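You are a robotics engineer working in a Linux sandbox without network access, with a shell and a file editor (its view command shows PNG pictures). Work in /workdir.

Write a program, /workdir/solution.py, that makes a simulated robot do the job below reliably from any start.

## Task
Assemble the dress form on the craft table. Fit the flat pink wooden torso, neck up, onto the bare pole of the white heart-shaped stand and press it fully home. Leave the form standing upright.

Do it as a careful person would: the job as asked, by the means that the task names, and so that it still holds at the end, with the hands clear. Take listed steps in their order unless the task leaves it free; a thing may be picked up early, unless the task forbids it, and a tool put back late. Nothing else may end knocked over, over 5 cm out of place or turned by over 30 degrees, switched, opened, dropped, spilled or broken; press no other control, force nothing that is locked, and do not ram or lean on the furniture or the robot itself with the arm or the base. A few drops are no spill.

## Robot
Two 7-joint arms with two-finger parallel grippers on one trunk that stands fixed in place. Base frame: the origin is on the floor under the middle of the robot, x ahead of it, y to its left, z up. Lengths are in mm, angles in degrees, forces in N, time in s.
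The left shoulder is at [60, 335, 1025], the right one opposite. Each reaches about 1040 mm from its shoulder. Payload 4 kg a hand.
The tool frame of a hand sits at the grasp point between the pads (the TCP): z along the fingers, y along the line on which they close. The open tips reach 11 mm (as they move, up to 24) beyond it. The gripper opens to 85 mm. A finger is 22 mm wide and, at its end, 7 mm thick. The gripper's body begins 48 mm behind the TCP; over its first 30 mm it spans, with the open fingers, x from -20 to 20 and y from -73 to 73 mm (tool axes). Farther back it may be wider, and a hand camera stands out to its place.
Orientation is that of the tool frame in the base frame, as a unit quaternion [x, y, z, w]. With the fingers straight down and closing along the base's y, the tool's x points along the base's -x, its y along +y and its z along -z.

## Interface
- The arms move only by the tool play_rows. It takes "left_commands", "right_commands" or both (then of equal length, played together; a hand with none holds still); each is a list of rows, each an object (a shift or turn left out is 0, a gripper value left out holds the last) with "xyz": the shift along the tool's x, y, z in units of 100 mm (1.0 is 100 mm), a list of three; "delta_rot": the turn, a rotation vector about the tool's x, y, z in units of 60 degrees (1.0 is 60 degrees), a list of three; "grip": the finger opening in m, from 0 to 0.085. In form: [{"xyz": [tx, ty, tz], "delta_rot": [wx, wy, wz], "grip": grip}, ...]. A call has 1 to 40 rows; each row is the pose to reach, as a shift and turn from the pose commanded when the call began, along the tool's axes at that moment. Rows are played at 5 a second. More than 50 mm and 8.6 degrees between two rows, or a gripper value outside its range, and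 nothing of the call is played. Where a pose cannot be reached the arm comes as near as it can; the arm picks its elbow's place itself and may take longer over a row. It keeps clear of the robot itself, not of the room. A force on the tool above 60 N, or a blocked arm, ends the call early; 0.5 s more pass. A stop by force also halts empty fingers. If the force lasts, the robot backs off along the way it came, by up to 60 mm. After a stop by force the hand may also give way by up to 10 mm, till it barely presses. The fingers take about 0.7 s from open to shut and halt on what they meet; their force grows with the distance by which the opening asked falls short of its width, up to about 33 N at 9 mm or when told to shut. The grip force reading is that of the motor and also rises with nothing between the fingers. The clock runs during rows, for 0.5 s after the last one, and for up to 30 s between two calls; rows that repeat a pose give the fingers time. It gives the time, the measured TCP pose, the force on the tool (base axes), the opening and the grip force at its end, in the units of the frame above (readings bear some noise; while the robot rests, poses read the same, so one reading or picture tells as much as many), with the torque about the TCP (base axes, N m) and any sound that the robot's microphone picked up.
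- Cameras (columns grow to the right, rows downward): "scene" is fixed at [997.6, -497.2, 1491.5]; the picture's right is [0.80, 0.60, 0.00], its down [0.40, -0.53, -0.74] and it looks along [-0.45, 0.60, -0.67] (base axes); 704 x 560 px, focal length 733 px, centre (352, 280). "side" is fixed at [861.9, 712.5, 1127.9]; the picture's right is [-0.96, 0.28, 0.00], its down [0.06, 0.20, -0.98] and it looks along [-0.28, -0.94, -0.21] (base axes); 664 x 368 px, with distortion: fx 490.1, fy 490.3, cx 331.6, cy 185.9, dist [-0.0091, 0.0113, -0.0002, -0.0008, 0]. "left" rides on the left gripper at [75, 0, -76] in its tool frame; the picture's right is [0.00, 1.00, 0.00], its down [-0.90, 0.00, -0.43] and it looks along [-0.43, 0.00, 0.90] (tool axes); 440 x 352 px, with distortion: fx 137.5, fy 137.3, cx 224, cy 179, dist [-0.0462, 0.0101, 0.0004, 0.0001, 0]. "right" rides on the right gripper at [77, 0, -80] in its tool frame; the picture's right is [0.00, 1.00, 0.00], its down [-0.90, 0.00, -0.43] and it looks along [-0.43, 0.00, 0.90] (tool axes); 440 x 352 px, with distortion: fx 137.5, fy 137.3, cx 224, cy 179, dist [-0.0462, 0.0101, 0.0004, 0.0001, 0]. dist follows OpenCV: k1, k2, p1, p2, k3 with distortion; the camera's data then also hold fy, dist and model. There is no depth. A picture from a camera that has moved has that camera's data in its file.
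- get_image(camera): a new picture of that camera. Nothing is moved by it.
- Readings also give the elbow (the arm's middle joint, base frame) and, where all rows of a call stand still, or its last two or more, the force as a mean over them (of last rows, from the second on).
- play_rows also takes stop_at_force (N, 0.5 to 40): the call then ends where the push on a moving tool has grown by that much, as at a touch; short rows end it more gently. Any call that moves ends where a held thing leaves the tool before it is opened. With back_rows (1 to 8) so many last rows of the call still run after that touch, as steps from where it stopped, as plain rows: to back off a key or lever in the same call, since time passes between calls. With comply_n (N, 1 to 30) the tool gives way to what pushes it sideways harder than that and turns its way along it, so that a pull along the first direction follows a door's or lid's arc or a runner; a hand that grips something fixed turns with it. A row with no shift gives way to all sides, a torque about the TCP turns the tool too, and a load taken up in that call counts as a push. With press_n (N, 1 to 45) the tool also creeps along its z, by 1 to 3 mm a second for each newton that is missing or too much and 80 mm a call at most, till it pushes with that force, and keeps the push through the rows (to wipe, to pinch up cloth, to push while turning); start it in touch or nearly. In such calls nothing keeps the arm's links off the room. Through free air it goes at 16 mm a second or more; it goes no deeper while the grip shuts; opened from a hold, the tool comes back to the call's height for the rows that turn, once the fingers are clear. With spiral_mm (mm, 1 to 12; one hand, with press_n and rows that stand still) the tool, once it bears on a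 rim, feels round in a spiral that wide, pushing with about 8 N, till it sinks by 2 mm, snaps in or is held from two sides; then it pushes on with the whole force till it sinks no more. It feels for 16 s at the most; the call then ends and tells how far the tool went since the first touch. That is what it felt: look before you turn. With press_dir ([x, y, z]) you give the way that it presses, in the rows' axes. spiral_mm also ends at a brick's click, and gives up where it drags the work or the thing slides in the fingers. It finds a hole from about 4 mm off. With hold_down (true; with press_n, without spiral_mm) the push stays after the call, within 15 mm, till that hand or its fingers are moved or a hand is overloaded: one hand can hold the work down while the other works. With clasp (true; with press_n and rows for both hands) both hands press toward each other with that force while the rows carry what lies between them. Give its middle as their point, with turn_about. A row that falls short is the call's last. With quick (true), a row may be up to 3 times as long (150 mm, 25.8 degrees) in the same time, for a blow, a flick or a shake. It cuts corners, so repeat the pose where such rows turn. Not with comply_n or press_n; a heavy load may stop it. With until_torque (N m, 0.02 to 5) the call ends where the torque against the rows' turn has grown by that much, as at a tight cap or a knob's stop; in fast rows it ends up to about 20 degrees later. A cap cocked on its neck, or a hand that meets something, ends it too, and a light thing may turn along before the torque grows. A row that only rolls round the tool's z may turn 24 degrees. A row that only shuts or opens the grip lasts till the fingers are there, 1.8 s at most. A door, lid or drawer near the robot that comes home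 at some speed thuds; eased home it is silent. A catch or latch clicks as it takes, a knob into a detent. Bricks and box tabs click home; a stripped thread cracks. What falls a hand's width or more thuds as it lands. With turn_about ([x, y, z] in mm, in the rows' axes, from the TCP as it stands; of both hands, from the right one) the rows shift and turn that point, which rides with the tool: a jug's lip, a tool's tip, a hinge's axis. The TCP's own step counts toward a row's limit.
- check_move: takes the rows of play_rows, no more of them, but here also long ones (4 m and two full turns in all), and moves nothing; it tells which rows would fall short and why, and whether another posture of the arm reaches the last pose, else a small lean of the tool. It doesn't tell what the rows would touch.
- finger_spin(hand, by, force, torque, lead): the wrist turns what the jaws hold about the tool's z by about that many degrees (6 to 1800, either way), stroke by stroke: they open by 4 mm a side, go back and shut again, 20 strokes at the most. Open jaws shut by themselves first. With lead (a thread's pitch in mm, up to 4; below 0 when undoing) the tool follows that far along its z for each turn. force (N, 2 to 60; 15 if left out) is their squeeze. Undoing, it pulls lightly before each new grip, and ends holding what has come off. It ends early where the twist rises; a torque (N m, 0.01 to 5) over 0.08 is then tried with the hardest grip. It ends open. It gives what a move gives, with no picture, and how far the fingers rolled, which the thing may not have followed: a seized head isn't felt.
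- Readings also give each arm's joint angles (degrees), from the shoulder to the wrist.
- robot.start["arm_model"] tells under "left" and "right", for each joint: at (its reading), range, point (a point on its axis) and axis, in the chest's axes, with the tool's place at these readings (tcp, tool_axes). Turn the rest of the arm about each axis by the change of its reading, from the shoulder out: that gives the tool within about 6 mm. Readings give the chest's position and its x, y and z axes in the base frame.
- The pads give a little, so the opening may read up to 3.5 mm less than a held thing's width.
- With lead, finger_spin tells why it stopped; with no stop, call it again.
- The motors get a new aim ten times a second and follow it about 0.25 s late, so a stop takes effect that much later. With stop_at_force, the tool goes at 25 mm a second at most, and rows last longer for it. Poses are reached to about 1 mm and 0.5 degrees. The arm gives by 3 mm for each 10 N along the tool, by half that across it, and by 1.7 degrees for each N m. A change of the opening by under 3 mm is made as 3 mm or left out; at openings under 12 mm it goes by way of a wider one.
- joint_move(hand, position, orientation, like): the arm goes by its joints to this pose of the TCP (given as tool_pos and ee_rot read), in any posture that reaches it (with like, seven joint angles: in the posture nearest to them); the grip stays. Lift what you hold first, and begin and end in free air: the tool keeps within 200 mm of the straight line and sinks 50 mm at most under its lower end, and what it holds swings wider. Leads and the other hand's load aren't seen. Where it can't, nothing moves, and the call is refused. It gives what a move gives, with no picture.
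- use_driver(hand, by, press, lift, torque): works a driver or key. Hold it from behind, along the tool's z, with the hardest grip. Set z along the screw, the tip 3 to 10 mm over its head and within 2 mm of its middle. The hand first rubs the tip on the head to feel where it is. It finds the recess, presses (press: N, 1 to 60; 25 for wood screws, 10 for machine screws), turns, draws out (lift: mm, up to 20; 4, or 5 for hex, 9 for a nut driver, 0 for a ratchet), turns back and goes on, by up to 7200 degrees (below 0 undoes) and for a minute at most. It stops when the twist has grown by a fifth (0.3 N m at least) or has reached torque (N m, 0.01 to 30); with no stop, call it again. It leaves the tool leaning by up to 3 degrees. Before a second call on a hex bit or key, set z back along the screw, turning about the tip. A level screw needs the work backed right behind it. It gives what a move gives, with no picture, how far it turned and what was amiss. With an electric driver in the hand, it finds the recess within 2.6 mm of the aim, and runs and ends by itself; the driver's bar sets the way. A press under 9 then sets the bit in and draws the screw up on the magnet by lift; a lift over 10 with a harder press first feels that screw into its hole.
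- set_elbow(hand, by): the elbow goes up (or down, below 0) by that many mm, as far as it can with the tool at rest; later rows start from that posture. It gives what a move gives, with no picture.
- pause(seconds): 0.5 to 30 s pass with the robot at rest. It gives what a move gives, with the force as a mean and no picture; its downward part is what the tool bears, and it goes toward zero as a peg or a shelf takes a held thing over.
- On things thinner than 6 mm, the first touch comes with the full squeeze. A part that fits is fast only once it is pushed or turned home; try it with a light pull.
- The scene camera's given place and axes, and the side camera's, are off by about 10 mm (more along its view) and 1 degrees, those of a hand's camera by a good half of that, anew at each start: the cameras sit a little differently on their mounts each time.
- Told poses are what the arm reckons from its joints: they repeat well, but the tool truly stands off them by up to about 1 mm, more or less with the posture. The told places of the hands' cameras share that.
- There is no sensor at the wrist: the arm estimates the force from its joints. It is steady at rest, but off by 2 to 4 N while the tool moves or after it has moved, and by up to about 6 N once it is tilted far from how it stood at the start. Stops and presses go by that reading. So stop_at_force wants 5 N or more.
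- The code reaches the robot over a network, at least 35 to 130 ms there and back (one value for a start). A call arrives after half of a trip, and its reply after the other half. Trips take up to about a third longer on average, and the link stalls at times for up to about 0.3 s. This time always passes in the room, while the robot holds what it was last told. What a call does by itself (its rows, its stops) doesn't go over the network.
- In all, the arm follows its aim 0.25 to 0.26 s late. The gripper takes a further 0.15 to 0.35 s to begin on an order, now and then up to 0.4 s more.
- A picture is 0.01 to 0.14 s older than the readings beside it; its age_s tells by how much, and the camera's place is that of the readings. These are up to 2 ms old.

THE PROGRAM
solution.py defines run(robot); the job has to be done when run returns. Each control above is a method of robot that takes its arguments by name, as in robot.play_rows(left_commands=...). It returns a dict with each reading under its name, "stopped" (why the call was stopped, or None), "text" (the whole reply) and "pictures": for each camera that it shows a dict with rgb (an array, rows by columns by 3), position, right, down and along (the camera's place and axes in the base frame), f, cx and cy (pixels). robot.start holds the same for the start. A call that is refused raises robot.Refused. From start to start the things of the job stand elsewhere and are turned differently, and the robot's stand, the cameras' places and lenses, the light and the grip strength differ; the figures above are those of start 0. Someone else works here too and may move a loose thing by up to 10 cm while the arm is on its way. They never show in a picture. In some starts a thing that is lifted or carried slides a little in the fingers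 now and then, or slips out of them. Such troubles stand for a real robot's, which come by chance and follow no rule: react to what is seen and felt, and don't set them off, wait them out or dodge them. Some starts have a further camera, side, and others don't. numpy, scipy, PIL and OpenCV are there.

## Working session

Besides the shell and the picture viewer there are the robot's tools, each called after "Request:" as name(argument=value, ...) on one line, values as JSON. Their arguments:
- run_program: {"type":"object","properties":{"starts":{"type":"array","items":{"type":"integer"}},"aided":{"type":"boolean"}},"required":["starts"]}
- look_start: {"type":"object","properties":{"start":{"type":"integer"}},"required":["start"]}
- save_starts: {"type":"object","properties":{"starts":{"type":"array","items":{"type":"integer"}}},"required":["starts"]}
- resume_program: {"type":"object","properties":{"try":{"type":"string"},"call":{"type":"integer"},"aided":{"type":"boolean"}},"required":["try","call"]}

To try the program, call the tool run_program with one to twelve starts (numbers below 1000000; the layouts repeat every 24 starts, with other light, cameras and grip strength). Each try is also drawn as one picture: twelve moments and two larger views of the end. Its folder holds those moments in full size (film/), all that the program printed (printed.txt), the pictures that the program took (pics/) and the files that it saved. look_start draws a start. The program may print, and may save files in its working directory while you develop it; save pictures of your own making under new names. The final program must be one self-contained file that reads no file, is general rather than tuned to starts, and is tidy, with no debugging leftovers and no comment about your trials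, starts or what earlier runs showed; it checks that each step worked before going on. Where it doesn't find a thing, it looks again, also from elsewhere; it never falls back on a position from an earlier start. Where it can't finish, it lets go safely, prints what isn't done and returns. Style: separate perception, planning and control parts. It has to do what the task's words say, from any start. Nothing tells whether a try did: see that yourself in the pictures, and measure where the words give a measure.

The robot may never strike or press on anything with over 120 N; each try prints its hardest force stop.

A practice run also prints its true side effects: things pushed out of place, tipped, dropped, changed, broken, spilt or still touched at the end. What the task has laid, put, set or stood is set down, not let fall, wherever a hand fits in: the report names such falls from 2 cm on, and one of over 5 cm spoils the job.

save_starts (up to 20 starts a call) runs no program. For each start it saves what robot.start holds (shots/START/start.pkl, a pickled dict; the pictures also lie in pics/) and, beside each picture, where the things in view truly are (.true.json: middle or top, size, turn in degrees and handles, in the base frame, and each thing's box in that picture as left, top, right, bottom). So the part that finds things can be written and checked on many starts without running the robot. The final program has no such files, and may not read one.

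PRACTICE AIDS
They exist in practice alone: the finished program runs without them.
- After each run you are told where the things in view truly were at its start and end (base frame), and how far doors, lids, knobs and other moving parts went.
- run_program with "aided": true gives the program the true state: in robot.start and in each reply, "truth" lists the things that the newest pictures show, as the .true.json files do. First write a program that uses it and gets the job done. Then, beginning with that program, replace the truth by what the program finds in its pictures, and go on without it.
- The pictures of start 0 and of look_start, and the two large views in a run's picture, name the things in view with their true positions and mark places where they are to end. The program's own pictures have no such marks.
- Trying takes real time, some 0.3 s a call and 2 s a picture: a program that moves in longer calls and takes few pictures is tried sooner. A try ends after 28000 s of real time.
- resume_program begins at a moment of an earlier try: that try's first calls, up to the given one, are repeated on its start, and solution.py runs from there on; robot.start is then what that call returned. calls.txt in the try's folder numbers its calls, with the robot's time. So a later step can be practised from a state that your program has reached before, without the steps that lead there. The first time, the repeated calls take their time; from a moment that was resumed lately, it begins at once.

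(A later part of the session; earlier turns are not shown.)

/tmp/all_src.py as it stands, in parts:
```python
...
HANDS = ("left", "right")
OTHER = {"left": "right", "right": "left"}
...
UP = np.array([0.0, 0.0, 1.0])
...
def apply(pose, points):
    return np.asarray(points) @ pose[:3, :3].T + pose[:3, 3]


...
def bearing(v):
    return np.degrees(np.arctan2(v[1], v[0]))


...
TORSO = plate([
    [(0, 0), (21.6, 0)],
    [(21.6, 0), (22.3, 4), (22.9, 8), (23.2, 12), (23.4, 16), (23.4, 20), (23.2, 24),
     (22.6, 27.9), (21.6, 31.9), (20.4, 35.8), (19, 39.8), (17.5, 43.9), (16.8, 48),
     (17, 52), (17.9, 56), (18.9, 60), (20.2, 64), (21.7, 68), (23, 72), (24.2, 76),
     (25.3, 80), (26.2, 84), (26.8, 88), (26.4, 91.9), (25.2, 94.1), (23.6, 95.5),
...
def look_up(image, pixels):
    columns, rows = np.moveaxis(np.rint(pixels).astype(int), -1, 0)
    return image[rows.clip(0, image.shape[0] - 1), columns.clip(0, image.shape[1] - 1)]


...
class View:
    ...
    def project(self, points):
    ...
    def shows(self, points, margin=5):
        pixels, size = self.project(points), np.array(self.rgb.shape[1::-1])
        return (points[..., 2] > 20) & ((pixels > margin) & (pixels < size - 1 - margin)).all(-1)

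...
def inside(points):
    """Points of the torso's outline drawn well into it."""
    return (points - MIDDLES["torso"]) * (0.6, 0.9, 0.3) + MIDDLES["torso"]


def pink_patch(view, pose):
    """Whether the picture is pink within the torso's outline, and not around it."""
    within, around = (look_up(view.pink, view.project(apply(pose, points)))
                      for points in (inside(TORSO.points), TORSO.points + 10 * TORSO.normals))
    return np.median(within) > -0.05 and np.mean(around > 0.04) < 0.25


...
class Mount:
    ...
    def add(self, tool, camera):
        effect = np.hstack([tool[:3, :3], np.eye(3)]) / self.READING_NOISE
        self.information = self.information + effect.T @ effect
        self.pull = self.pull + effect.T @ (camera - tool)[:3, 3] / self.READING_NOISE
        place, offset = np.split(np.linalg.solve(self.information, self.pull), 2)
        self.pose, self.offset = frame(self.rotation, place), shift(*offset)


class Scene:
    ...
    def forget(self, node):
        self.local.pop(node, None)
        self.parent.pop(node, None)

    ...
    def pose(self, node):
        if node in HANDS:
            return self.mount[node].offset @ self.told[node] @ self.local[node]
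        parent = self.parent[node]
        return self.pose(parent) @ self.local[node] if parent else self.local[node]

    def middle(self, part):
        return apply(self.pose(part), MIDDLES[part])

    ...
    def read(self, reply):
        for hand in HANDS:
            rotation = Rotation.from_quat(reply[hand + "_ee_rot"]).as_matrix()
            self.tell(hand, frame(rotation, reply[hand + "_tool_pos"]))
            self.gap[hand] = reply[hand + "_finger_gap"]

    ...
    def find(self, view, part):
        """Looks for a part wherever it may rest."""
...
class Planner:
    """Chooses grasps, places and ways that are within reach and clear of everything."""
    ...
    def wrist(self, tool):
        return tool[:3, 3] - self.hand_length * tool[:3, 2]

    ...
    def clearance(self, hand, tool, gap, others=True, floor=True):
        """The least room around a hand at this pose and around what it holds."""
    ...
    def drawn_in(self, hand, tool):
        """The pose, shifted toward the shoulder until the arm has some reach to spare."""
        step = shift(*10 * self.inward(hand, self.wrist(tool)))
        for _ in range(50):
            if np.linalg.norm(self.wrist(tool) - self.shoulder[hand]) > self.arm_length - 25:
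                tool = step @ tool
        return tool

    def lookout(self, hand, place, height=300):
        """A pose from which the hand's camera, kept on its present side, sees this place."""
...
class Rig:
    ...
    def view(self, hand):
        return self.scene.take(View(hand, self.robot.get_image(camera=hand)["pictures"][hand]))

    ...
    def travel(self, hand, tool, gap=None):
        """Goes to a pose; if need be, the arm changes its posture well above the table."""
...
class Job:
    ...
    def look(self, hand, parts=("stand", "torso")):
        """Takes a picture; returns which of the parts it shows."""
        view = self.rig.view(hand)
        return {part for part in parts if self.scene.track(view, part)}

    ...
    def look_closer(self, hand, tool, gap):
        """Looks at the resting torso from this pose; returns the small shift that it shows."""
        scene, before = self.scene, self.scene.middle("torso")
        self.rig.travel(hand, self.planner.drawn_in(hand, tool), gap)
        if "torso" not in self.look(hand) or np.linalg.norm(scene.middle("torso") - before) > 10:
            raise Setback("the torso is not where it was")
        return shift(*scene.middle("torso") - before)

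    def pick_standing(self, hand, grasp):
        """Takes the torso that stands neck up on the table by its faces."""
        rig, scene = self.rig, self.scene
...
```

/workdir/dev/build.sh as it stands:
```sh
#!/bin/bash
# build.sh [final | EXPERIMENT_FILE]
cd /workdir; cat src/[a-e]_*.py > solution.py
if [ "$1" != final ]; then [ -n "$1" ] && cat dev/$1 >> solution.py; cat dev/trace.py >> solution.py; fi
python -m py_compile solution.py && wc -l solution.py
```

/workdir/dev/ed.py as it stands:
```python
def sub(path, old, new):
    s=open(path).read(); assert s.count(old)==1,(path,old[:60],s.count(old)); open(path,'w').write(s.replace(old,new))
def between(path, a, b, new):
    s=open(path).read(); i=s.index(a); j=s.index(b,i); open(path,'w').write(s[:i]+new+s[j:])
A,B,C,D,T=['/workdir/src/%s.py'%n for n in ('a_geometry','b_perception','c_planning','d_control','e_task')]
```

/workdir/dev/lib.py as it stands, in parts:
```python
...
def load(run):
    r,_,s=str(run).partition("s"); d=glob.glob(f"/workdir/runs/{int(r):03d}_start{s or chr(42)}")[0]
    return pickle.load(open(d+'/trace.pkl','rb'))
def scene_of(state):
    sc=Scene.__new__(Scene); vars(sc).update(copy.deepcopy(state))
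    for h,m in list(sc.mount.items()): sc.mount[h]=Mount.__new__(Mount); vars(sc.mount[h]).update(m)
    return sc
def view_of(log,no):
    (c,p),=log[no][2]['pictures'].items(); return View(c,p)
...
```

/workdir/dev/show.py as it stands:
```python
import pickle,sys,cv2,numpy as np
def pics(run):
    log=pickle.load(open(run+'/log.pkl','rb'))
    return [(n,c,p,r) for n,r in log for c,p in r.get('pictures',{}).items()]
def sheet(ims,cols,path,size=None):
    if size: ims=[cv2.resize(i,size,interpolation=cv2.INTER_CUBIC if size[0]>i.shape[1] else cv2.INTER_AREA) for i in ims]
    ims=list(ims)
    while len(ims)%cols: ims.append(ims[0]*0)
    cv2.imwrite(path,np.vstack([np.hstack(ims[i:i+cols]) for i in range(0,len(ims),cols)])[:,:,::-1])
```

View /tmp/m.png

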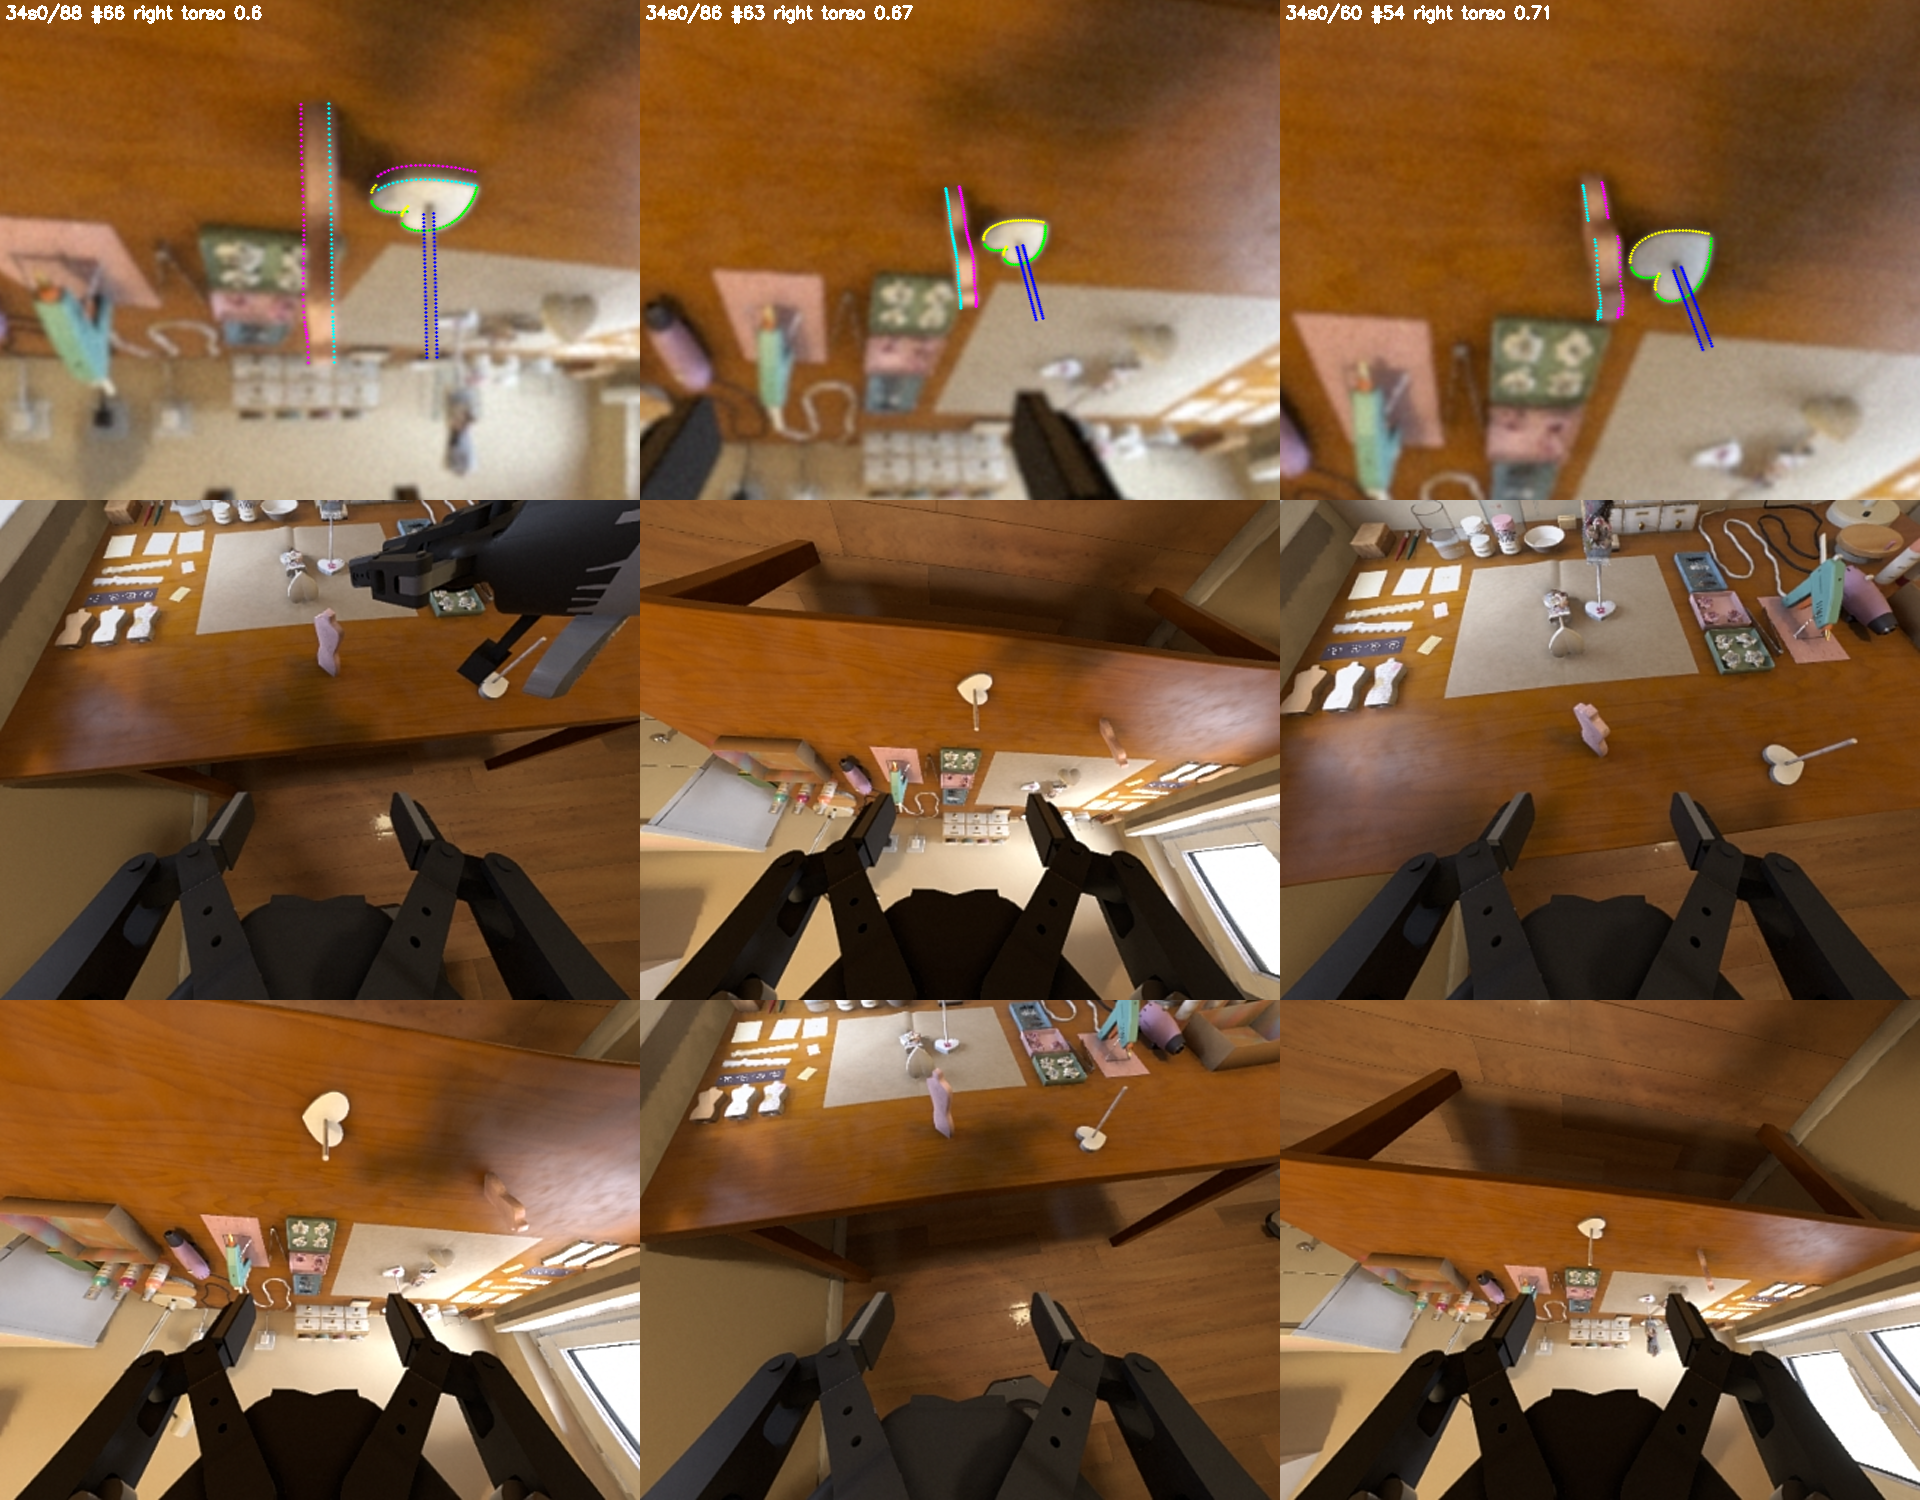

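```bash
cd /workdir/dev; python - <<'E'
from lib import *
log,_=load('34s1')
for n in (88,89,90,91): print(n,log[n][0],log[n][2]['text'][:420].replace('\n',' | '),'\n')
print(log[89][1])
E
awk '/did not get/{p=1} p' ../runs/034_start1/trace.txt | grep -v "truth\|spot" | head -14 | cut -c1-260
python - <<'E'
from ed import *
sub(B,'''    within, around = (look_up(view.pink, view.project(apply(pose, points)))
                      for points in (inside(TORSO.points), TORSO.points + 10 * TORSO.normals))
    return np.median(within) > -0.05 and np.mean(around > 0.04) < 0.25
''','''    ring = TORSO.points + 10 * TORSO.normals
    within, front, back = (look_up(view.pink, view.project(apply(pose, points))) for points in
                           (inside(TORSO.points), ring + TORSO.high * UP, ring + TORSO.low * UP))
    return np.median(within) > -0.05 and np.mean(np.minimum(front, back) > 0.04) < 0.25
''')
sub(T,'''        """Looks at the resting torso from this pose; returns the small shift that it shows."""
        scene, before = self.scene, self.scene.middle("torso")
        self.rig.travel(hand, self.planner.drawn_in(hand, tool), gap)
        if "torso" not in self.look(hand) or np.linalg.norm(scene.middle("torso") - before) > 10:
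''','''        """Looks at the resting torso from this pose; returns the small shift that it shows.

        Seen edge on it may not show, so the other hand's camera may stand in.
        """
        scene, before = self.scene, self.scene.middle("torso")
        self.rig.travel(hand, self.planner.drawn_in(hand, tool), gap)
        seen = any("torso" in self.look(viewer) for viewer in (hand, OTHER[hand]))
        if not seen or np.linalg.norm(scene.middle("torso") - before) > 10:
''')
E
cat > q5.py <<'E'
from lib import *
for run,lo,hi in (('34s3',44,67),('34s0',44,64),('24s21',50,80),('25s6',58,82)):
    log,fits=load(run); seen=set()
    for no,cam,p,r,a,b in fits:
        if no in seen or no<lo or no>hi: continue
        seen.add(no); sc=scene_of(a); v=view_of(log,no); sc.forget('torso')
        ok=sc.find(v,'torso')
        print(run,no,cam,ok and (np.round(sc.middle('torso')),round(bearing(sc.pose('torso')[:,2]))))
E
python q5.py
```

```text
88 play_rows t: 125.9 | left_tool_pos: [797.3, -186.9, 852.6] | left_ee_rot: [0.631, 0.315, 0.326, 0.63] | left_wrist_force: [2.5, -0.9, -3.2] | left_mean force: [2.39, -0.79, -2.86] | left_ft_torque: [-0.34, -0.16, -0.29] | left_finger_gap: 12.0 | left_finger_force: 38.6 | left_joint angles: [11.3, 92.5, -55.9, 65.7, 21.6, -48.2, -44.9] | left_elbow: [473.9, 256.0, 1011.1] | right_tool_pos: [843.3, -165.4, 872.1] | right_ee_rot: [0.944, 0.244, 0.215, 

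89 play_rows t: 126.7 | left_tool_pos: [797.2, -186.9, 852.6] | left_ee_rot: [0.631, 0.315, 0.326, 0.63] | left_wrist_force: [2.5, -0.9, -3.1] | left_ft_torque: [-0.35, -0.16, -0.3] | left_finger_gap: 12.0 | left_finger_force: 38.4 | left_joint angles: [11.3, 92.5, -55.9, 65.7, 21.6, -48.2, -44.9] | left_elbow: [473.9, 256.0, 1011.1] | right_tool_pos: [843.2, -165.4, 872.1] | right_ee_rot: [0.944, 0.244, 0.215, -0.057] | right_wrist_force: [0.4, -0.1, 

90 check_move right hand would fall short: row 1, 2, 3, 4, 5, 6 (row 1: joint 7 at its end (1 is at the shoulder); short by 4.0 mm and 0.0 degrees; another posture of the arm reaches the last pose) 

91 check_move every row is in reach 

{'right_commands': [{'xyz': [np.float64(-0.0003347001958616147), np.float64(0.00032009689576966593), np.float64(-0.08738711938506243)], 'delta_rot': [np.float64(-5.796373857000139e-05), np.float64(0.00014303307883020485), np.float64(0.00019817446302731125)]}, {'xyz': [np.float64(-0.001004100587584844), np.float64(0.0009602906873101346), np.float64(-0.2621613581551861)], 'delta_rot': [np.float64(-0.0001738021644351935), np.float64(0.0004291353206746606), np.float64(0.0005945233787293375)]}, {'xyz': [np.float64(-0.0016735009793080735), np.float64(0.0016004844788506034), np.float64(-0.4369355969253098)], 'delta_rot': [np.float64(-0.0002895218469438331), np.float64(0.0007152856542313053), np.float64(0.000990872263373912)]}, {'xyz': [np.float64(-0.002342901371031303), np.float64(0.0022406782703910722), np.float64(-0.6117098356954347)], 'delta_rot': [np.float64(-0.00040512277610791253), np.float64(0.001001484054860834), np.float64(0.001387221096255984)]}, {'xyz': [np.float64(-0.0026776015668940546), np.float64(0.002560775166160738), np.float64(-0.6990969550804965)], 'delta_rot': [np.float64(-0.00046287870506446575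), np.float64(0.0011446012726280476), np.float64(0.0015853954868158327)]}, {'xyz': [np.float64(-0.0026776015668940546), np.float64(0.002560775166160738), np.float64(-0.6990969550804965)], 'delta_rot': [np.float64(-0.00046287870506446575), np.float64(0.0011446012726280476), np.float64(0.0015853954868158327)]}]}
<< SETBACK pass_over the right hand did not get where it was sent
Setback: the right hand did not get where it was sent
>> fit_torso [] t126.7
>> present [] t126.7
>> step_aside ['right'] t126.7
      check: right hand would fall short: row 1, 2, 3, 4, 5, 6 (row 1: joint 7 at its end (1 is at the shoulder); short by 4.0 mm and 0.0 degrees; another posture of the arm reaches the last pose)
   #92 t131.4 play_ right x19 [638.7, -400.8, 949.4] F [-0.8, -0.5, 1.8] gap 85.2 0.1 q [-53, 82, -109, 116, -64, -86, 114]  
   #93 t134.0 play_ left x10 [797.3, -187.1, 963.0] F [1.0, 0.4, -3.4] gap 12.0 38.8 q [10, 81, -57, 72, 10, -45, -40]  
   #95 t138.3 play_ left x18 [841.3, -79.5, 964.2] F [1.4, -0.6, -1.9] gap 12.0 38.9 q [6, 61, -31, 62, -60, 11, -85]  
   #97 t141.0 play_ right x10 [754.1, -164.3, 933.0] F [0.9, -2.1, 1.4] gap 85.2 0.0 q [-41, 100, -102, 99, -58, -36, 156]  
      fit 46 #98 right stand 0.93 [843.96 -82.19 760.07] yaw 58.8 moved [ 0.28  0.39  0.01  0.03 -0.    0.16] table table 759.9
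   #99 t143.4 play_ right x8 [802.2, -118.4, 837.3] F [1.3, -1.3, 1.5] gap 85.2 0.1 q [-33, 102, -89, 87, -47, -22, 146]  
>> thread [np.float64(-48.06270760889994)] t143.4
      fit 47 #100 right stand 0.95 [843.17 -82.32 760.17] yaw 58.4 moved [-0.52  0.6   0.1  -0.01 -0.   -0.4 ] table table 760.0
34s3 45 left (array([904., 152., 815.]), -54)
34s3 48 right False
34s3 51 left (array([904., 153., 815.]), -54)
34s3 54 right False
34s3 57 left (array([903., 152., 815.]), -55)
34s3 60 right False
34s3 63 left (array([903., 152., 815.]), -54)
34s3 66 right False
34s0 45 left False
34s0 48 right False
34s0 51 left (array([873., -93., 816.]), -75)
34s0 54 right False
34s0 57 right False
34s0 60 left False
34s0 63 right False
24s21 52 left (array([893., 112., 816.]), -32)
24s21 55 right False
24s21 58 left (array([893., 112., 816.]), -32)
24s21 61 right False
24s21 64 left (array([893., 112., 816.]), -32)
24s21 67 right False
24s21 70 left (array([894., 111., 816.]), -33)
24s21 73 right False
24s21 76 left (array([893., 112., 816.]), -33)
24s21 79 right False
25s6 60 left (array([916., -91., 786.]), -45)
25s6 63 right False
25s6 66 left (array([916., -90., 786.]), -46)
25s6 69 right False
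25s6 72 left False
25s6 75 right (array([905., -92., 786.]), 128)
25s6 78 left (array([ 908., -101.,  786.]), 133)
25s6 81 right False
```

```bash
cd /workdir; dev/build.sh x_edge.py
```

```text
1672 solution.py
```

Request:
run_program(starts=[0,6,7,8,9,10,12,14], aided=true)

```text
start 0: the program ran to its end; ended at 123 s after 91 calls; force stops 0; side effects: none; picture: runs/035_start0/film.png
truly, at the start (base frame, mm): heart-shaped stand middle [904.0, -16.0, 812.0], turned -126.0 degrees
truly, at the end (base frame, mm): heart-shaped stand middle [904.0, -16.0, 812.0], turned -126.0 degrees; pink torso middle [906.0, -17.0, 909.0], turned -139.0 degrees; white paper rose middle [1006.0, -81.0, 772.0], turned 135.0 degrees; white paper rose middle [1005.0, -128.0, 772.0], turned -127.0 degrees; green rose tray middle [1030.0, -105.0, 767.0], turned -90.0 degrees; white paper rose middle [1055.0, -80.0, 772.0], turned -171.0 degrees; white paper rose middle [1054.0, -129.0, 772.0], turned -9.0 degrees; pink paper rose middle [1130.0, -80.0, 772.0], turned 18.0 degrees; pearl-trimmed dress form middle [1183.0, 161.0, 872.0], turned -102.0 degrees; small craft tongs middle [1082.0, -180.0, 766.0], turned 0.0 degrees; pink paper rose middle [1130.0, -130.0, 772.0], turned -136.0 degrees; pink rose tray middle [1155.0, -105.0, 767.0], turned -90.0 degrees; peach-rose dress form middle [1161.0, 249.0, 779.0], turned -83.0 degrees; pink paper rose middle [1179.0, -81.0, 772.0], turned -88.0 degrees; glue gun switch middle [1144.0, -280.0, 859.0], slid to -0.0 (shut 0.0, open 7.0); glue gun middle [1102.0, -280.0, 809.0], turned -180.0 degrees
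truly, parts that move: glue gun trigger turns from 0 (shut) to 20 (open) degrees: -0 at the start, -0 to -0 on the way, -0 at the end; glue gun switch slides from 0 (shut) to 7 (open) mm: -0 at the start, -0 to -0 on the way, -0 at the end; glue stick in the gun slides from 0 (shut) to 52 (open) mm: 0 at the start, 0 to 0 on the way, 0 at the end
Setback: EXPERIMENT stand it True 869 -92 -75
Setback: EXPERIMENT let go
The dress form is assembled. misses 0

start 6: the program ran to its end; ended at 86 s after 60 calls; force stops 0; side effects: none; picture: runs/035_start6/film.png
truly, at the start (base frame, mm): heart-shaped stand middle [814.0, -28.0, 812.0], turned 94.0 degrees
truly, at the end (base frame, mm): heart-shaped stand middle [814.0, -28.0, 812.0], turned 94.0 degrees; pink torso middle [783.0, -179.0, 817.0], turned 126.0 degrees; white paper rose middle [1006.0, -81.0, 772.0], turned 135.0 degrees; white paper rose middle [1005.0, -129.0, 772.0], turned -127.0 degrees; green rose tray middle [1030.0, -105.0, 767.0], turned -90.0 degrees; white paper rose middle [1055.0, -81.0, 772.0], turned -171.0 degrees; white paper rose middle [1054.0, -129.0, 772.0], turned -9.0 degrees
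truly, parts that move: glue gun trigger turns from 0 (shut) to 20 (open) degrees: -0 at the start, -0 to -0 on the way, -0 at the end
Setback: the fingers did not come down on the table
Setback: EXPERIMENT stand it True 781 -179 -144
Setback: EXPERIMENT let go
Setback: there is no room where the left hand has to go
Setback: there is no room where the left hand has to go
Setback: there is no room where the left hand has to go
Setback: there is no room where the left hand has to go
Not done: the torso is not pressed home on the stand's pole. misses 0

start 7: the program ran to its end; ended at 196 s after 142 calls; force stops 0; side effects: none; picture: runs/035_start7/film.png
truly, at the start (base frame, mm): heart-shaped stand middle [918.0, -176.0, 812.0], turned -139.0 degrees
truly, at the end (base frame, mm): heart-shaped stand middle [917.0, -176.0, 812.0], turned -139.0 degrees; pink torso middle [919.0, -178.0, 909.0], turned 149.0 degrees; white paper rose middle [1005.0, -179.0, 772.0], turned -127.0 degrees; white paper rose middle [1006.0, -131.0, 772.0], turned 135.0 degrees; green rose tray middle [1030.0, -155.0, 767.0], turned -90.0 degrees; white paper rose middle [1054.0, -179.0, 772.0], turned -9.0 degrees; small craft tongs middle [1082.0, -230.0, 766.0], turned 0.0 degrees; white paper rose middle [1055.0, -131.0, 772.0], turned -171.0 degrees; silicone mat middle [1095.0, -330.0, 761.0], turned -90.0 degrees; glue gun middle [1102.0, -330.0, 809.0], turned 180.0 degrees; glue gun trigger middle [1122.0, -330.0, 795.0], turned to -0.0 degrees (shut 0.0, open 20.0); glue gun switch middle [1144.0, -330.0, 859.0], slid to -0.0 (shut 0.0, open 7.0); pink paper rose middle [1130.0, -180.0, 772.0], turned -136.0 degrees; pink paper rose middle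 [1130.0, -130.0, 772.0], turned 18.0 degrees; glue stick in the gun middle [1180.0, -330.0, 851.0], slid to 0.0 (shut 0.0, open 52.0); pink rose tray middle [1155.0, -155.0, 767.0], turned -90.0 degrees
truly, parts that move: glue gun trigger turns from 0 (shut) to 20 (open) degrees: -0 at the start, -0 to -0 on the way, -0 at the end; glue gun switch slides from 0 (shut) to 7 (open) mm: -0 at the start, -0 to -0 on the way, -0 at the end; glue stick in the gun slides from 0 (shut) to 52 (open) mm: 0 at the start, 0 to 0 on the way, 0 at the end
Setback: EXPERIMENT stand it False 833 -79 100
Setback: EXPERIMENT let go
The dress form is assembled. misses 0

start 8: the program ran to its end; ended at 214 s after 168 calls; force stops 0; side effects: none; picture: runs/035_start8/film.png
truly, at the start (base frame, mm): heart-shaped stand middle [721.0, -13.0, 812.0], turned -60.0 degrees
truly, at the end (base frame, mm): heart-shaped stand middle [720.0, -12.0, 812.0], turned -59.0 degrees; pink torso middle [722.0, -11.0, 909.0], turned 133.0 degrees; white paper rose middle [1006.0, -81.0, 772.0], turned 135.0 degrees; white paper rose middle [1005.0, -128.0, 772.0], turned -127.0 degrees; green rose tray middle [1030.0, -105.0, 767.0], turned -90.0 degrees; white paper rose middle [1055.0, -80.0, 772.0], turned -171.0 degrees; white paper rose middle [1054.0, -129.0, 772.0], turned -9.0 degrees
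truly, parts that move: glue gun trigger turns from 0 (shut) to 20 (open) degrees: -0 at the start, -0 to -0 on the way, -0 at the end; glue stick in the gun slides from 0 (shut) to 52 (open) mm: 0 at the start, 0 to 0 on the way, 0 at the end; glue gun switch slides from 0 (shut) to 7 (open) mm: -0 at the start, -0 to -0 on the way, -0 at the end
Setback: EXPERIMENT stand it False 843 -103 93
Setback: EXPERIMENT let go
The dress form is assembled. misses 6

start 9: the program ran to its end; ended at 166 s after 130 calls; force stops 0; side effects: none; picture: runs/035_start9/film.png
truly, at the start (base frame, mm): heart-shaped stand middle [866.0, -303.0, 812.0], turned 157.0 degrees; pink torso middle [773.0, 130.0, 766.0], turned -90.0 degrees
truly, at the end (base frame, mm): heart-shaped stand middle [927.0, -259.0, 812.0], turned 151.0 degrees; pink torso middle [926.0, -261.0, 909.0], turned -145.0 degrees; white paper rose middle [1005.0, -129.0, 772.0], turned -127.0 degrees; white paper rose middle [1006.0, -81.0, 772.0], turned 135.0 degrees; green rose tray middle [1030.0, -105.0, 767.0], turned -90.0 degrees; white paper rose middle [1054.0, -129.0, 772.0], turned -9.0 degrees; white paper rose middle [1055.0, -81.0, 772.0], turned -171.0 degrees; small craft tongs middle [1082.0, -180.0, 766.0], turned 0.0 degrees; pink paper rose middle [1130.0, -130.0, 772.0], turned -136.0 degrees; pink paper rose middle [1130.0, -80.0, 772.0], turned 18.0 degrees; glue gun middle [1102.0, -280.0, 809.0], turned 180.0 degrees; silicone mat middle [1095.0, -280.0, 761.0], turned -90.0 degrees; glue gun trigger middle [1122.0, -280.0, 795.0], turned to -0.0 degrees (shut 0.0, open 20.0); pink rose tray middle [1155.0, -105.0, 767.0], turned -90.0 degrees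; glue stick in the gun middle [1180.0, -280.0, 851.0], slid to 0.0 (shut 0.0, open 52.0); pink paper rose middle [1179.0, -81.0, 772.0], turned -88.0 degrees
truly, parts that move: glue stick in the gun slides from 0 (shut) to 52 (open) mm: 0 at the start, 0 to 0 on the way, 0 at the end; heat tool switch slides from 0 (shut) to 7 (open) mm: 0 at the start, 0 to 0 on the way, 0 at the end; glue gun switch slides from 0 (shut) to 7 (open) mm: -0 at the start, -0 to -0 on the way, -0 at the end; glue gun trigger turns from 0 (shut) to 20 (open) degrees: -0 at the start, -0 to -0 on the way, -0 at the end
Setback: EXPERIMENT stand it True 830 -6 -67
Setback: the torso slipped out of the fingers
Setback: the stand is not where it was
The dress form is assembled. misses 0

start 10: the program ran to its end; ended at 193 s after 146 calls; force stops 0; side effects: none; picture: runs/035_start10/film.png
truly, at the start (base frame, mm): heart-shaped stand middle [832.0, -318.0, 812.0], turned -21.0 degrees; pink torso middle [723.0, 80.0, 766.0], turned -90.0 degrees
truly, at the end (base frame, mm): heart-shaped stand middle [832.0, -317.0, 812.0], turned -21.0 degrees; pink torso middle [832.0, -315.0, 909.0], turned 130.0 degrees; white paper rose middle [955.0, -179.0, 772.0], turned -127.0 degrees; white paper rose middle [956.0, -131.0, 772.0], turned 135.0 degrees; silicone mat middle [1045.0, -330.0, 761.0], turned -90.0 degrees; green rose tray middle [980.0, -155.0, 767.0], turned -90.0 degrees; glue gun middle [1052.0, -330.0, 809.0], turned 180.0 degrees; small craft tongs middle [1032.0, -230.0, 766.0], turned 0.0 degrees; white paper rose middle [1004.0, -179.0, 772.0], turned -9.0 degrees; glue gun trigger middle [1072.0, -330.0, 795.0], turned to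 -0.0 degrees (shut 0.0, open 20.0); white paper rose middle [1005.0, -130.0, 772.0], turned -171.0 degrees; heat tool middle [1082.0, -465.0, 785.0], turned 180.0 degrees; glue stick in the gun middle [1130.0, -330.0, 851.0], slid to 0.0 (shut 0.0, open 52.0); spray box middle [1010.0, -650.0, 782.0], turned -90.0 degrees; pink paper rose middle [1080.0, -180.0, 772.0], turned -136.0 degrees; pink paper rose middle [1080.0, -130.0, 772.0], turned 18.0 degrees
truly, parts that move: glue gun trigger turns from 0 (shut) to 20 (open) degrees: -0 at the start, -0 to -0 on the way, -0 at the end; glue stick in the gun slides from 0 (shut) to 52 (open) mm: 0 at the start, 0 to 0 on the way, 0 at the end; glue gun switch slides from 0 (shut) to 7 (open) mm: -0 at the start, -0 to -0 on the way, -0 at the end; heat tool switch slides from 0 (shut) to 7 (open) mm: 0 at the start, 0 to 0 on the way, 0 at the end
Setback: EXPERIMENT stand it False 825 -71 102
Setback: EXPERIMENT let go
The dress form is assembled. misses 1

start 12: the program ran to its end; ended at 182 s after 138 calls; force stops 0; side effects: none; picture: runs/035_start12/film.png
truly, at the start (base frame, mm): heart-shaped stand middle [883.0, -84.0, 812.0], turned -84.0 degrees
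truly, at the end (base frame, mm): heart-shaped stand middle [860.0, -179.0, 812.0], turned -101.0 degrees; pink torso middle [862.0, -180.0, 909.0], turned -139.0 degrees; white paper rose middle [1006.0, -81.0, 772.0], turned 135.0 degrees; white paper rose middle [1005.0, -129.0, 772.0], turned -127.0 degrees; green rose tray middle [1030.0, -105.0, 767.0], turned -90.0 degrees; white paper rose middle [1055.0, -81.0, 772.0], turned -171.0 degrees; white paper rose middle [1054.0, -129.0, 772.0], turned -9.0 degrees; small craft tongs middle [1082.0, -180.0, 766.0], turned 0.0 degrees; pink paper rose middle [1130.0, -80.0, 772.0], turned 18.0 degrees; pink paper rose middle [1130.0, -130.0, 772.0], turned -136.0 degrees; silicone mat middle [1095.0, -280.0, 761.0], turned -90.0 degrees; glue gun middle [1102.0, -280.0, 809.0], turned 180.0 degrees; pink rose tray middle [1155.0, -105.0, 767.0], turned -90.0 degrees; glue gun trigger middle [1122.0, -280.0, 795.0], turned to -0.0 degrees (shut 0.0, open 20.0); pink paper rose middle [1179.0, -81.0, 772.0], turned -88.0 degrees; glue stick in the gun middle [1180.0, -280.0, 851.0], slid to 0.0 (shut 0.0, open 52.0)
truly, parts that move: glue gun trigger turns from 0 (shut) to 20 (open) degrees: -0 at the start, -0 to -0 on the way, -0 at the end; glue stick in the gun slides from 0 (shut) to 52 (open) mm: 0 at the start, 0 to 0 on the way, 0 at the end; glue gun switch slides from 0 (shut) to 7 (open) mm: -0 at the start, -0 to -0 on the way, -0 at the end
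Setback: the torso slipped out of the fingers
Setback: EXPERIMENT stand it True 792 179 -22
Setback: the right hand did not get where it was sent
Setback: the right hand did not get where it was sent
Setback: the stand is not where it was
The dress form is assembled. misses 0

start 14: the program ran to its end; ended at 439 s after 326 calls; force stops 0; side effects: none; picture: runs/035_start14/film.png
truly, at the start (base frame, mm): heart-shaped stand middle [839.0, -320.0, 812.0], turned 81.0 degrees
truly, at the end (base frame, mm): heart-shaped stand middle [837.0, -317.0, 812.0], turned 81.0 degrees; pink torso middle [834.0, -317.0, 909.0], turned -40.0 degrees; white paper rose middle [1055.0, -129.0, 772.0], turned -127.0 degrees; spray box middle [1110.0, -600.0, 782.0], turned -90.0 degrees; silicone mat middle [1145.0, -280.0, 761.0], turned -90.0 degrees; white paper rose middle [1056.0, -81.0, 772.0], turned 135.0 degrees; glue gun middle [1152.0, -280.0, 809.0], turned 180.0 degrees; small craft tongs middle [1132.0, -180.0, 766.0], turned 0.0 degrees; heat tool middle [1182.0, -415.0, 785.0], turned 180.0 degrees; green rose tray middle [1080.0, -105.0, 767.0], turned -90.0 degrees
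truly, parts that move: glue gun trigger turns from 0 (shut) to 20 (open) degrees: -0 at the start, -0 to -0 on the way, -0 at the end; glue gun switch slides from 0 (shut) to 7 (open) mm: -0 at the start, -0 to -0 on the way, -0 at the end; glue stick in the gun slides from 0 (shut) to 52 (open) mm: 0 at the start, 0 to 0 on the way, 0 at the end; heat tool switch slides from 0 (shut) to 7 (open) mm: 0 at the start, 0 to 0 on the way, 0 at the end
Setback: EXPERIMENT stand it False 857 -181 82
Setback: the torso slipped out of the fingers
Setback: the torso slipped out of the fingers
Setback: the torso slipped out of the fingers
Setback: the torso does not give way to the fingertips
Setback: the torso slipped out of the fingers
Setback: the torso slipped out of the fingers
The dress form is assembled. misses 1
```

```bash
cd /workdir; F='spot \|torso 0\.[0-5].*moved \[0\. 0\. 0\. 0\|stand 0\.\|truth'; echo == 6; grep -B9 -A1 "SETBACK pick the fingers" runs/035_start6/trace.txt | cut -c1-220; awk '/EXPERIMENT let go/{p=1} p' runs/035_start6/trace.txt | grep -v "$F" | cut -c1-200 | head -14;  echo == 12; grep -B5 "SETBACK.*did not get" runs/035_start12/trace.txt | grep -v "$F" | cut -c1-220;  for s in 7 8 10 14; do echo == $s;  awk '/EXPERIMENT stand/{p=1} p' runs/035_start$s/trace.txt | grep ">> \|SETB" | grep -v "step_as\|survey\|SETBACK fetch\|look_cl" | sed 's/>> //; s/\[[^]]*\]//' | tr '\n' ' ' | cut -c1-1100; echo; done
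```

```text
== 6
      fit 5 #10 left torso 0.98 [777.24 128.68 758.67] yaw 89.8 moved [-0.04 -1.05 -0.17 -0.01 -0.   -0.18] table table 752.7
   #12 t16.0 play_ left x3 [800.5, 129.6, 815.8] F [-0.4, 1.1, 0.4] gap 64.4 0.1 q [23, 67, 22, 38, -18, 63, -10]  
        truth heart [814.0, -28.0, 812.0] 94.0 0
        truth pink  [773.0, 130.0, 766.0] -90.0 90
      fit 6 #13 left stand 0.87 [815.34 -29.24 752.85] yaw 93.6 moved [-0.1   0.06  0.1   0.02 -0.02  0.04] table table 752.8
      fit 7 #13 left torso 1.00 [777.22 128.69 758.61] yaw 89.8 moved [-0.03  0.04 -0.09 -0.01  0.01 -0.04] table table 752.7
   #14 t17.3 play_ left x3 [806.7, 129.7, 791.2] F [-3.1, 1.4, 1.5] gap 64.4 0.1 q [22, 69, 22, 38, -19, 60, -10]  
   #15 t19.7 play_ left x11 [808.7, 129.5, 780.1] F [-1.2, -0.4, 2.6] gap 64.4 0.2 q [22, 70, 22, 37, -18, 60, -10]  stopped in row 9 (left hand): the force on the tool changed by as much as was asked; the c
   #16 t21.4 play_ left x6 [791.9, 130.3, 844.4] F [-1.5, 0.8, -0.6] gap 64.4 0.1 q [23, 64, 22, 41, -17, 63, -10]  
<< SETBACK pick the fingers did not come down on the table
<< SETBACK fetch the fingers did not come down on the table
<< SETBACK fit_torso EXPERIMENT let go
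Setback: EXPERIMENT let go
>> fetch [] t82.2
>> survey [] t82.2
<< SETBACK survey there is no room where the left hand has to go
<< SETBACK fetch there is no room where the left hand has to go
Setback: there is no room where the left hand has to go
>> fetch [] t82.2
>> survey [] t82.2
<< SETBACK survey there is no room where the left hand has to go
<< SETBACK fetch there is no room where the left hand has to go
Setback: there is no room where the left hand has to go
>> fetch [] t82.2
>> survey [] t82.2
== 12
   #51 t65.7 play_ left x15 [581.4, 398.2, 948.6] F [0.5, 0.9, -1.1] gap 85.3 0.1 q [-36, 21, -32, 127, -28, -12, 37]  
   #52 t68.0 play_ right x5 [740.1, 141.4, 895.4] F [-0.5, 0.0, 2.1] gap 12.0 43.8 q [-8, 110, -94, 83, 15, -25, 6]  
   #54 t72.3 play_ right x18 [792.1, 175.0, 895.0] F [-1.7, -1.6, 1.2] gap 12.0 43.9 q [13, 72, -26, 47, -53, 31, -84]  
   #55 t74.6 play_ right x9 [793.3, 174.6, 842.1] F [-1.6, 0.2, 5.4] gap 12.0 44.1 q [12, 78, -29, 46, -54, 30, -78]  
   #56 t76.4 play_ right x6 [793.3, 174.6, 842.1] F [-2.9, -2.9, 10.1] gap 12.0 44.2 q [12, 78, -29, 46, -55, 30, -78]  
<< SETBACK fit_torso the right hand did not get where it was sent
--
>> fit_torso [] t76.4
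>> present [] t76.4
>> step_aside ['left'] t76.4
   #58 t77.4 play_ left x2 [616.0, 400.5, 948.9] F [1.6, 1.8, 0.0] gap 85.3 0.2 q [-30, 24, -25, 121, -30, -9, 39]  
   #59 t80.1 play_ right x11 [792.8, 174.9, 954.6] F [-0.4, -1.5, 0.6] gap 12.0 43.7 q [14, 67, -22, 45, -52, 35, -92]  
<< SETBACK present the right hand did not get where it was sent
<< SETBACK fit_torso the right hand did not get where it was sent
== 7
<< SETBACK fit_torso EXPERIMENT let go fetch  t67.1 nudge  t72.8 fetch  t94.6 nudge  t98.9 fetch  t118.3 pick  t122.2 pass_over  t135.9 fit_torso  t151.6 present  t151.6 thread  t169.1 press  t177.0 inspect  t191.6 let_go  t191.6 withdraw  t191.6 

== 8
<< SETBACK fit_torso EXPERIMENT let go fetch  t67.7 nudge  t73.7 fetch  t93.8 nudge  t97.7 fetch  t117.6 pick  t120.7 pass_over  t133.8 fit_torso  t149.2 present  t149.2 thread  t165.8 press  t198.7 inspect  t209.8 let_go  t209.8 withdraw  t209.8 

== 10
<< SETBACK fit_torso EXPERIMENT let go fetch  t68.0 nudge  t73.5 fetch  t94.1 nudge  t98.2 fetch  t116.4 pick  t120.0 pass_over  t132.5 fit_torso  t147.6 present  t147.6 thread  t164.2 press  t175.7 inspect  t188.4 let_go  t188.4 withdraw  t188.4 

== 14
<< SETBACK fit_torso the torso slipped out of the fingers fetch  t58.0 nudge  t87.7 fetch  t108.6 nudge  t114.3 fetch  t135.2 pick  t139.5 << SETBACK pick the torso slipped out of the fingers fetch  t152.9 pick  t158.1 << SETBACK pick the torso slipped out of the fingers fetch  t172.1 nudge  t177.3 << SETBACK nudge the torso does not give way to the fingertips fetch  t194.0 pick  t198.1 pass_over  t211.8 fit_torso  t227.9 present  t227.9 << SETBACK present the torso slipped out of the fingers << SETBACK fit_torso the torso slipped out of the fingers fetch  t237.1 nudge  t244.1 fetch  t266.5 pick  t270.8 pass_over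  t284.7 fit_torso  t302.6 present  t302.6 << SETBACK present the torso slipped out of the fingers << SETBACK fit_torso the torso slipped out of the fingers fetch  t313.7 nudge  t321.0 fetch  t345.4 pick  t349.2 pass_over  t367.0 fit_torso  t388.7 present  t388.7 thread  t407.7 press  t420.1 inspect  t434.8 let_go  t434.8 withdraw  t434.8 
```

```bash
cd /workdir/dev; grep WATCH ../runs/035_start12/trace.txt | head -2; grep -B8 "SETBACK fit_torso EXPERIMENT let go" ../runs/035_start6/trace.txt | cut -c1-200; python - <<'E'
from lib import *
log,fits=load('35s6')
sc=scene_of(fits[-1][5]); sc.forget('torso'); sc.read(log[-1][2] if 'left_tool_pos' in log[-1][2] else log[-2][2])
for k in range(len(log)-1,0,-1):
    r=log[k][2]
    if log[k][0]=='play_rows' and abs(r['t']-82.2)<0.1: sc.read(r); print(k)
pl=Planner(log[0][2],sc)
for h in HANDS: print(h,sc.pose(h)[:3,3],sc.pose(h)[:3,2],pl.wrist(sc.pose(h)))
t=pl.lookout('left',(800,170)); print(t[:3,3],pl.wrist(t),pl.clearance('left',t,40),pl.clearance('left',t,40,False))
E
```

```text
      WATCH off [ 2.1  -0.57 25.21] in torso xz [1.27 1.67] grasp [-3.89 73.78] dip 24.8
      WATCH off [ 0.77 -0.67  5.4 ] in torso xz [0.14 1.02] grasp [-3.85 74.29] dip 25.1
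   #50 t62.8 play_ right x5 [732.7, 143.1, 892.7] F [1.9, 0.7, 1.4] gap 12.0 31.6 q [-8, 110, -92, 84, 20, -26, 0]  
   #52 t69.0 play_ right x27 [772.4, -123.2, 953.4] F [0.2, -1.0, 0.5] gap 12.0 31.6 q [15, 100, -121, 67, 6, -117, -63]  
   #53 t71.5 play_ right x10 [780.0, -176.1, 894.0] F [1.1, -1.1, 1.5] gap 12.0 31.9 q [21, 104, -130, 47, 19, -116, -82]  
   #54 t73.9 play_ right x9 [780.6, -176.6, 839.4] F [1.0, -0.5, 1.9] gap 12.0 31.5 q [22, 109, -132, 46, 21, -113, -86]  
   #55 t75.5 play_ right x5 [780.4, -175.3, 833.8] F [1.1, -1.1, 1.7] gap 12.0 31.3 q [22, 109, -131, 46, 22, -112, -86]  
   #56 t77.0 play_ right x2 [780.4, -175.1, 834.9] F [1.0, -1.2, 1.8] gap 40.0 0.0 q [22, 109, -131, 46, 22, -112, -86]  
   #57 t79.8 play_ right x11 [737.6, -116.4, 868.1] F [1.5, -1.2, 1.7] gap 40.0 0.0 q [31, 109, -141, 46, 33, -118, -82]  
   #58 t82.2 play_ right x9 [737.4, -116.9, 958.2] F [1.5, -1.1, 1.0] gap 40.0 0.0 q [34, 102, -152, 46, 45, -118, -70]  
<< SETBACK fit_torso EXPERIMENT let go
58
left [570.25 366.8  951.88] [ 0.71  0.01 -0.71] [ 351.36  363.28 1170.66]
right [ 736.14 -117.58  957.8 ] [ 0.54 -0.73 -0.41] [ 569.56  109.82 1085.6 ]
[621.87 189.63 952.63] [ 404.34  213.62 1171.48] 2.1753033953568206 169.04962309217728
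```

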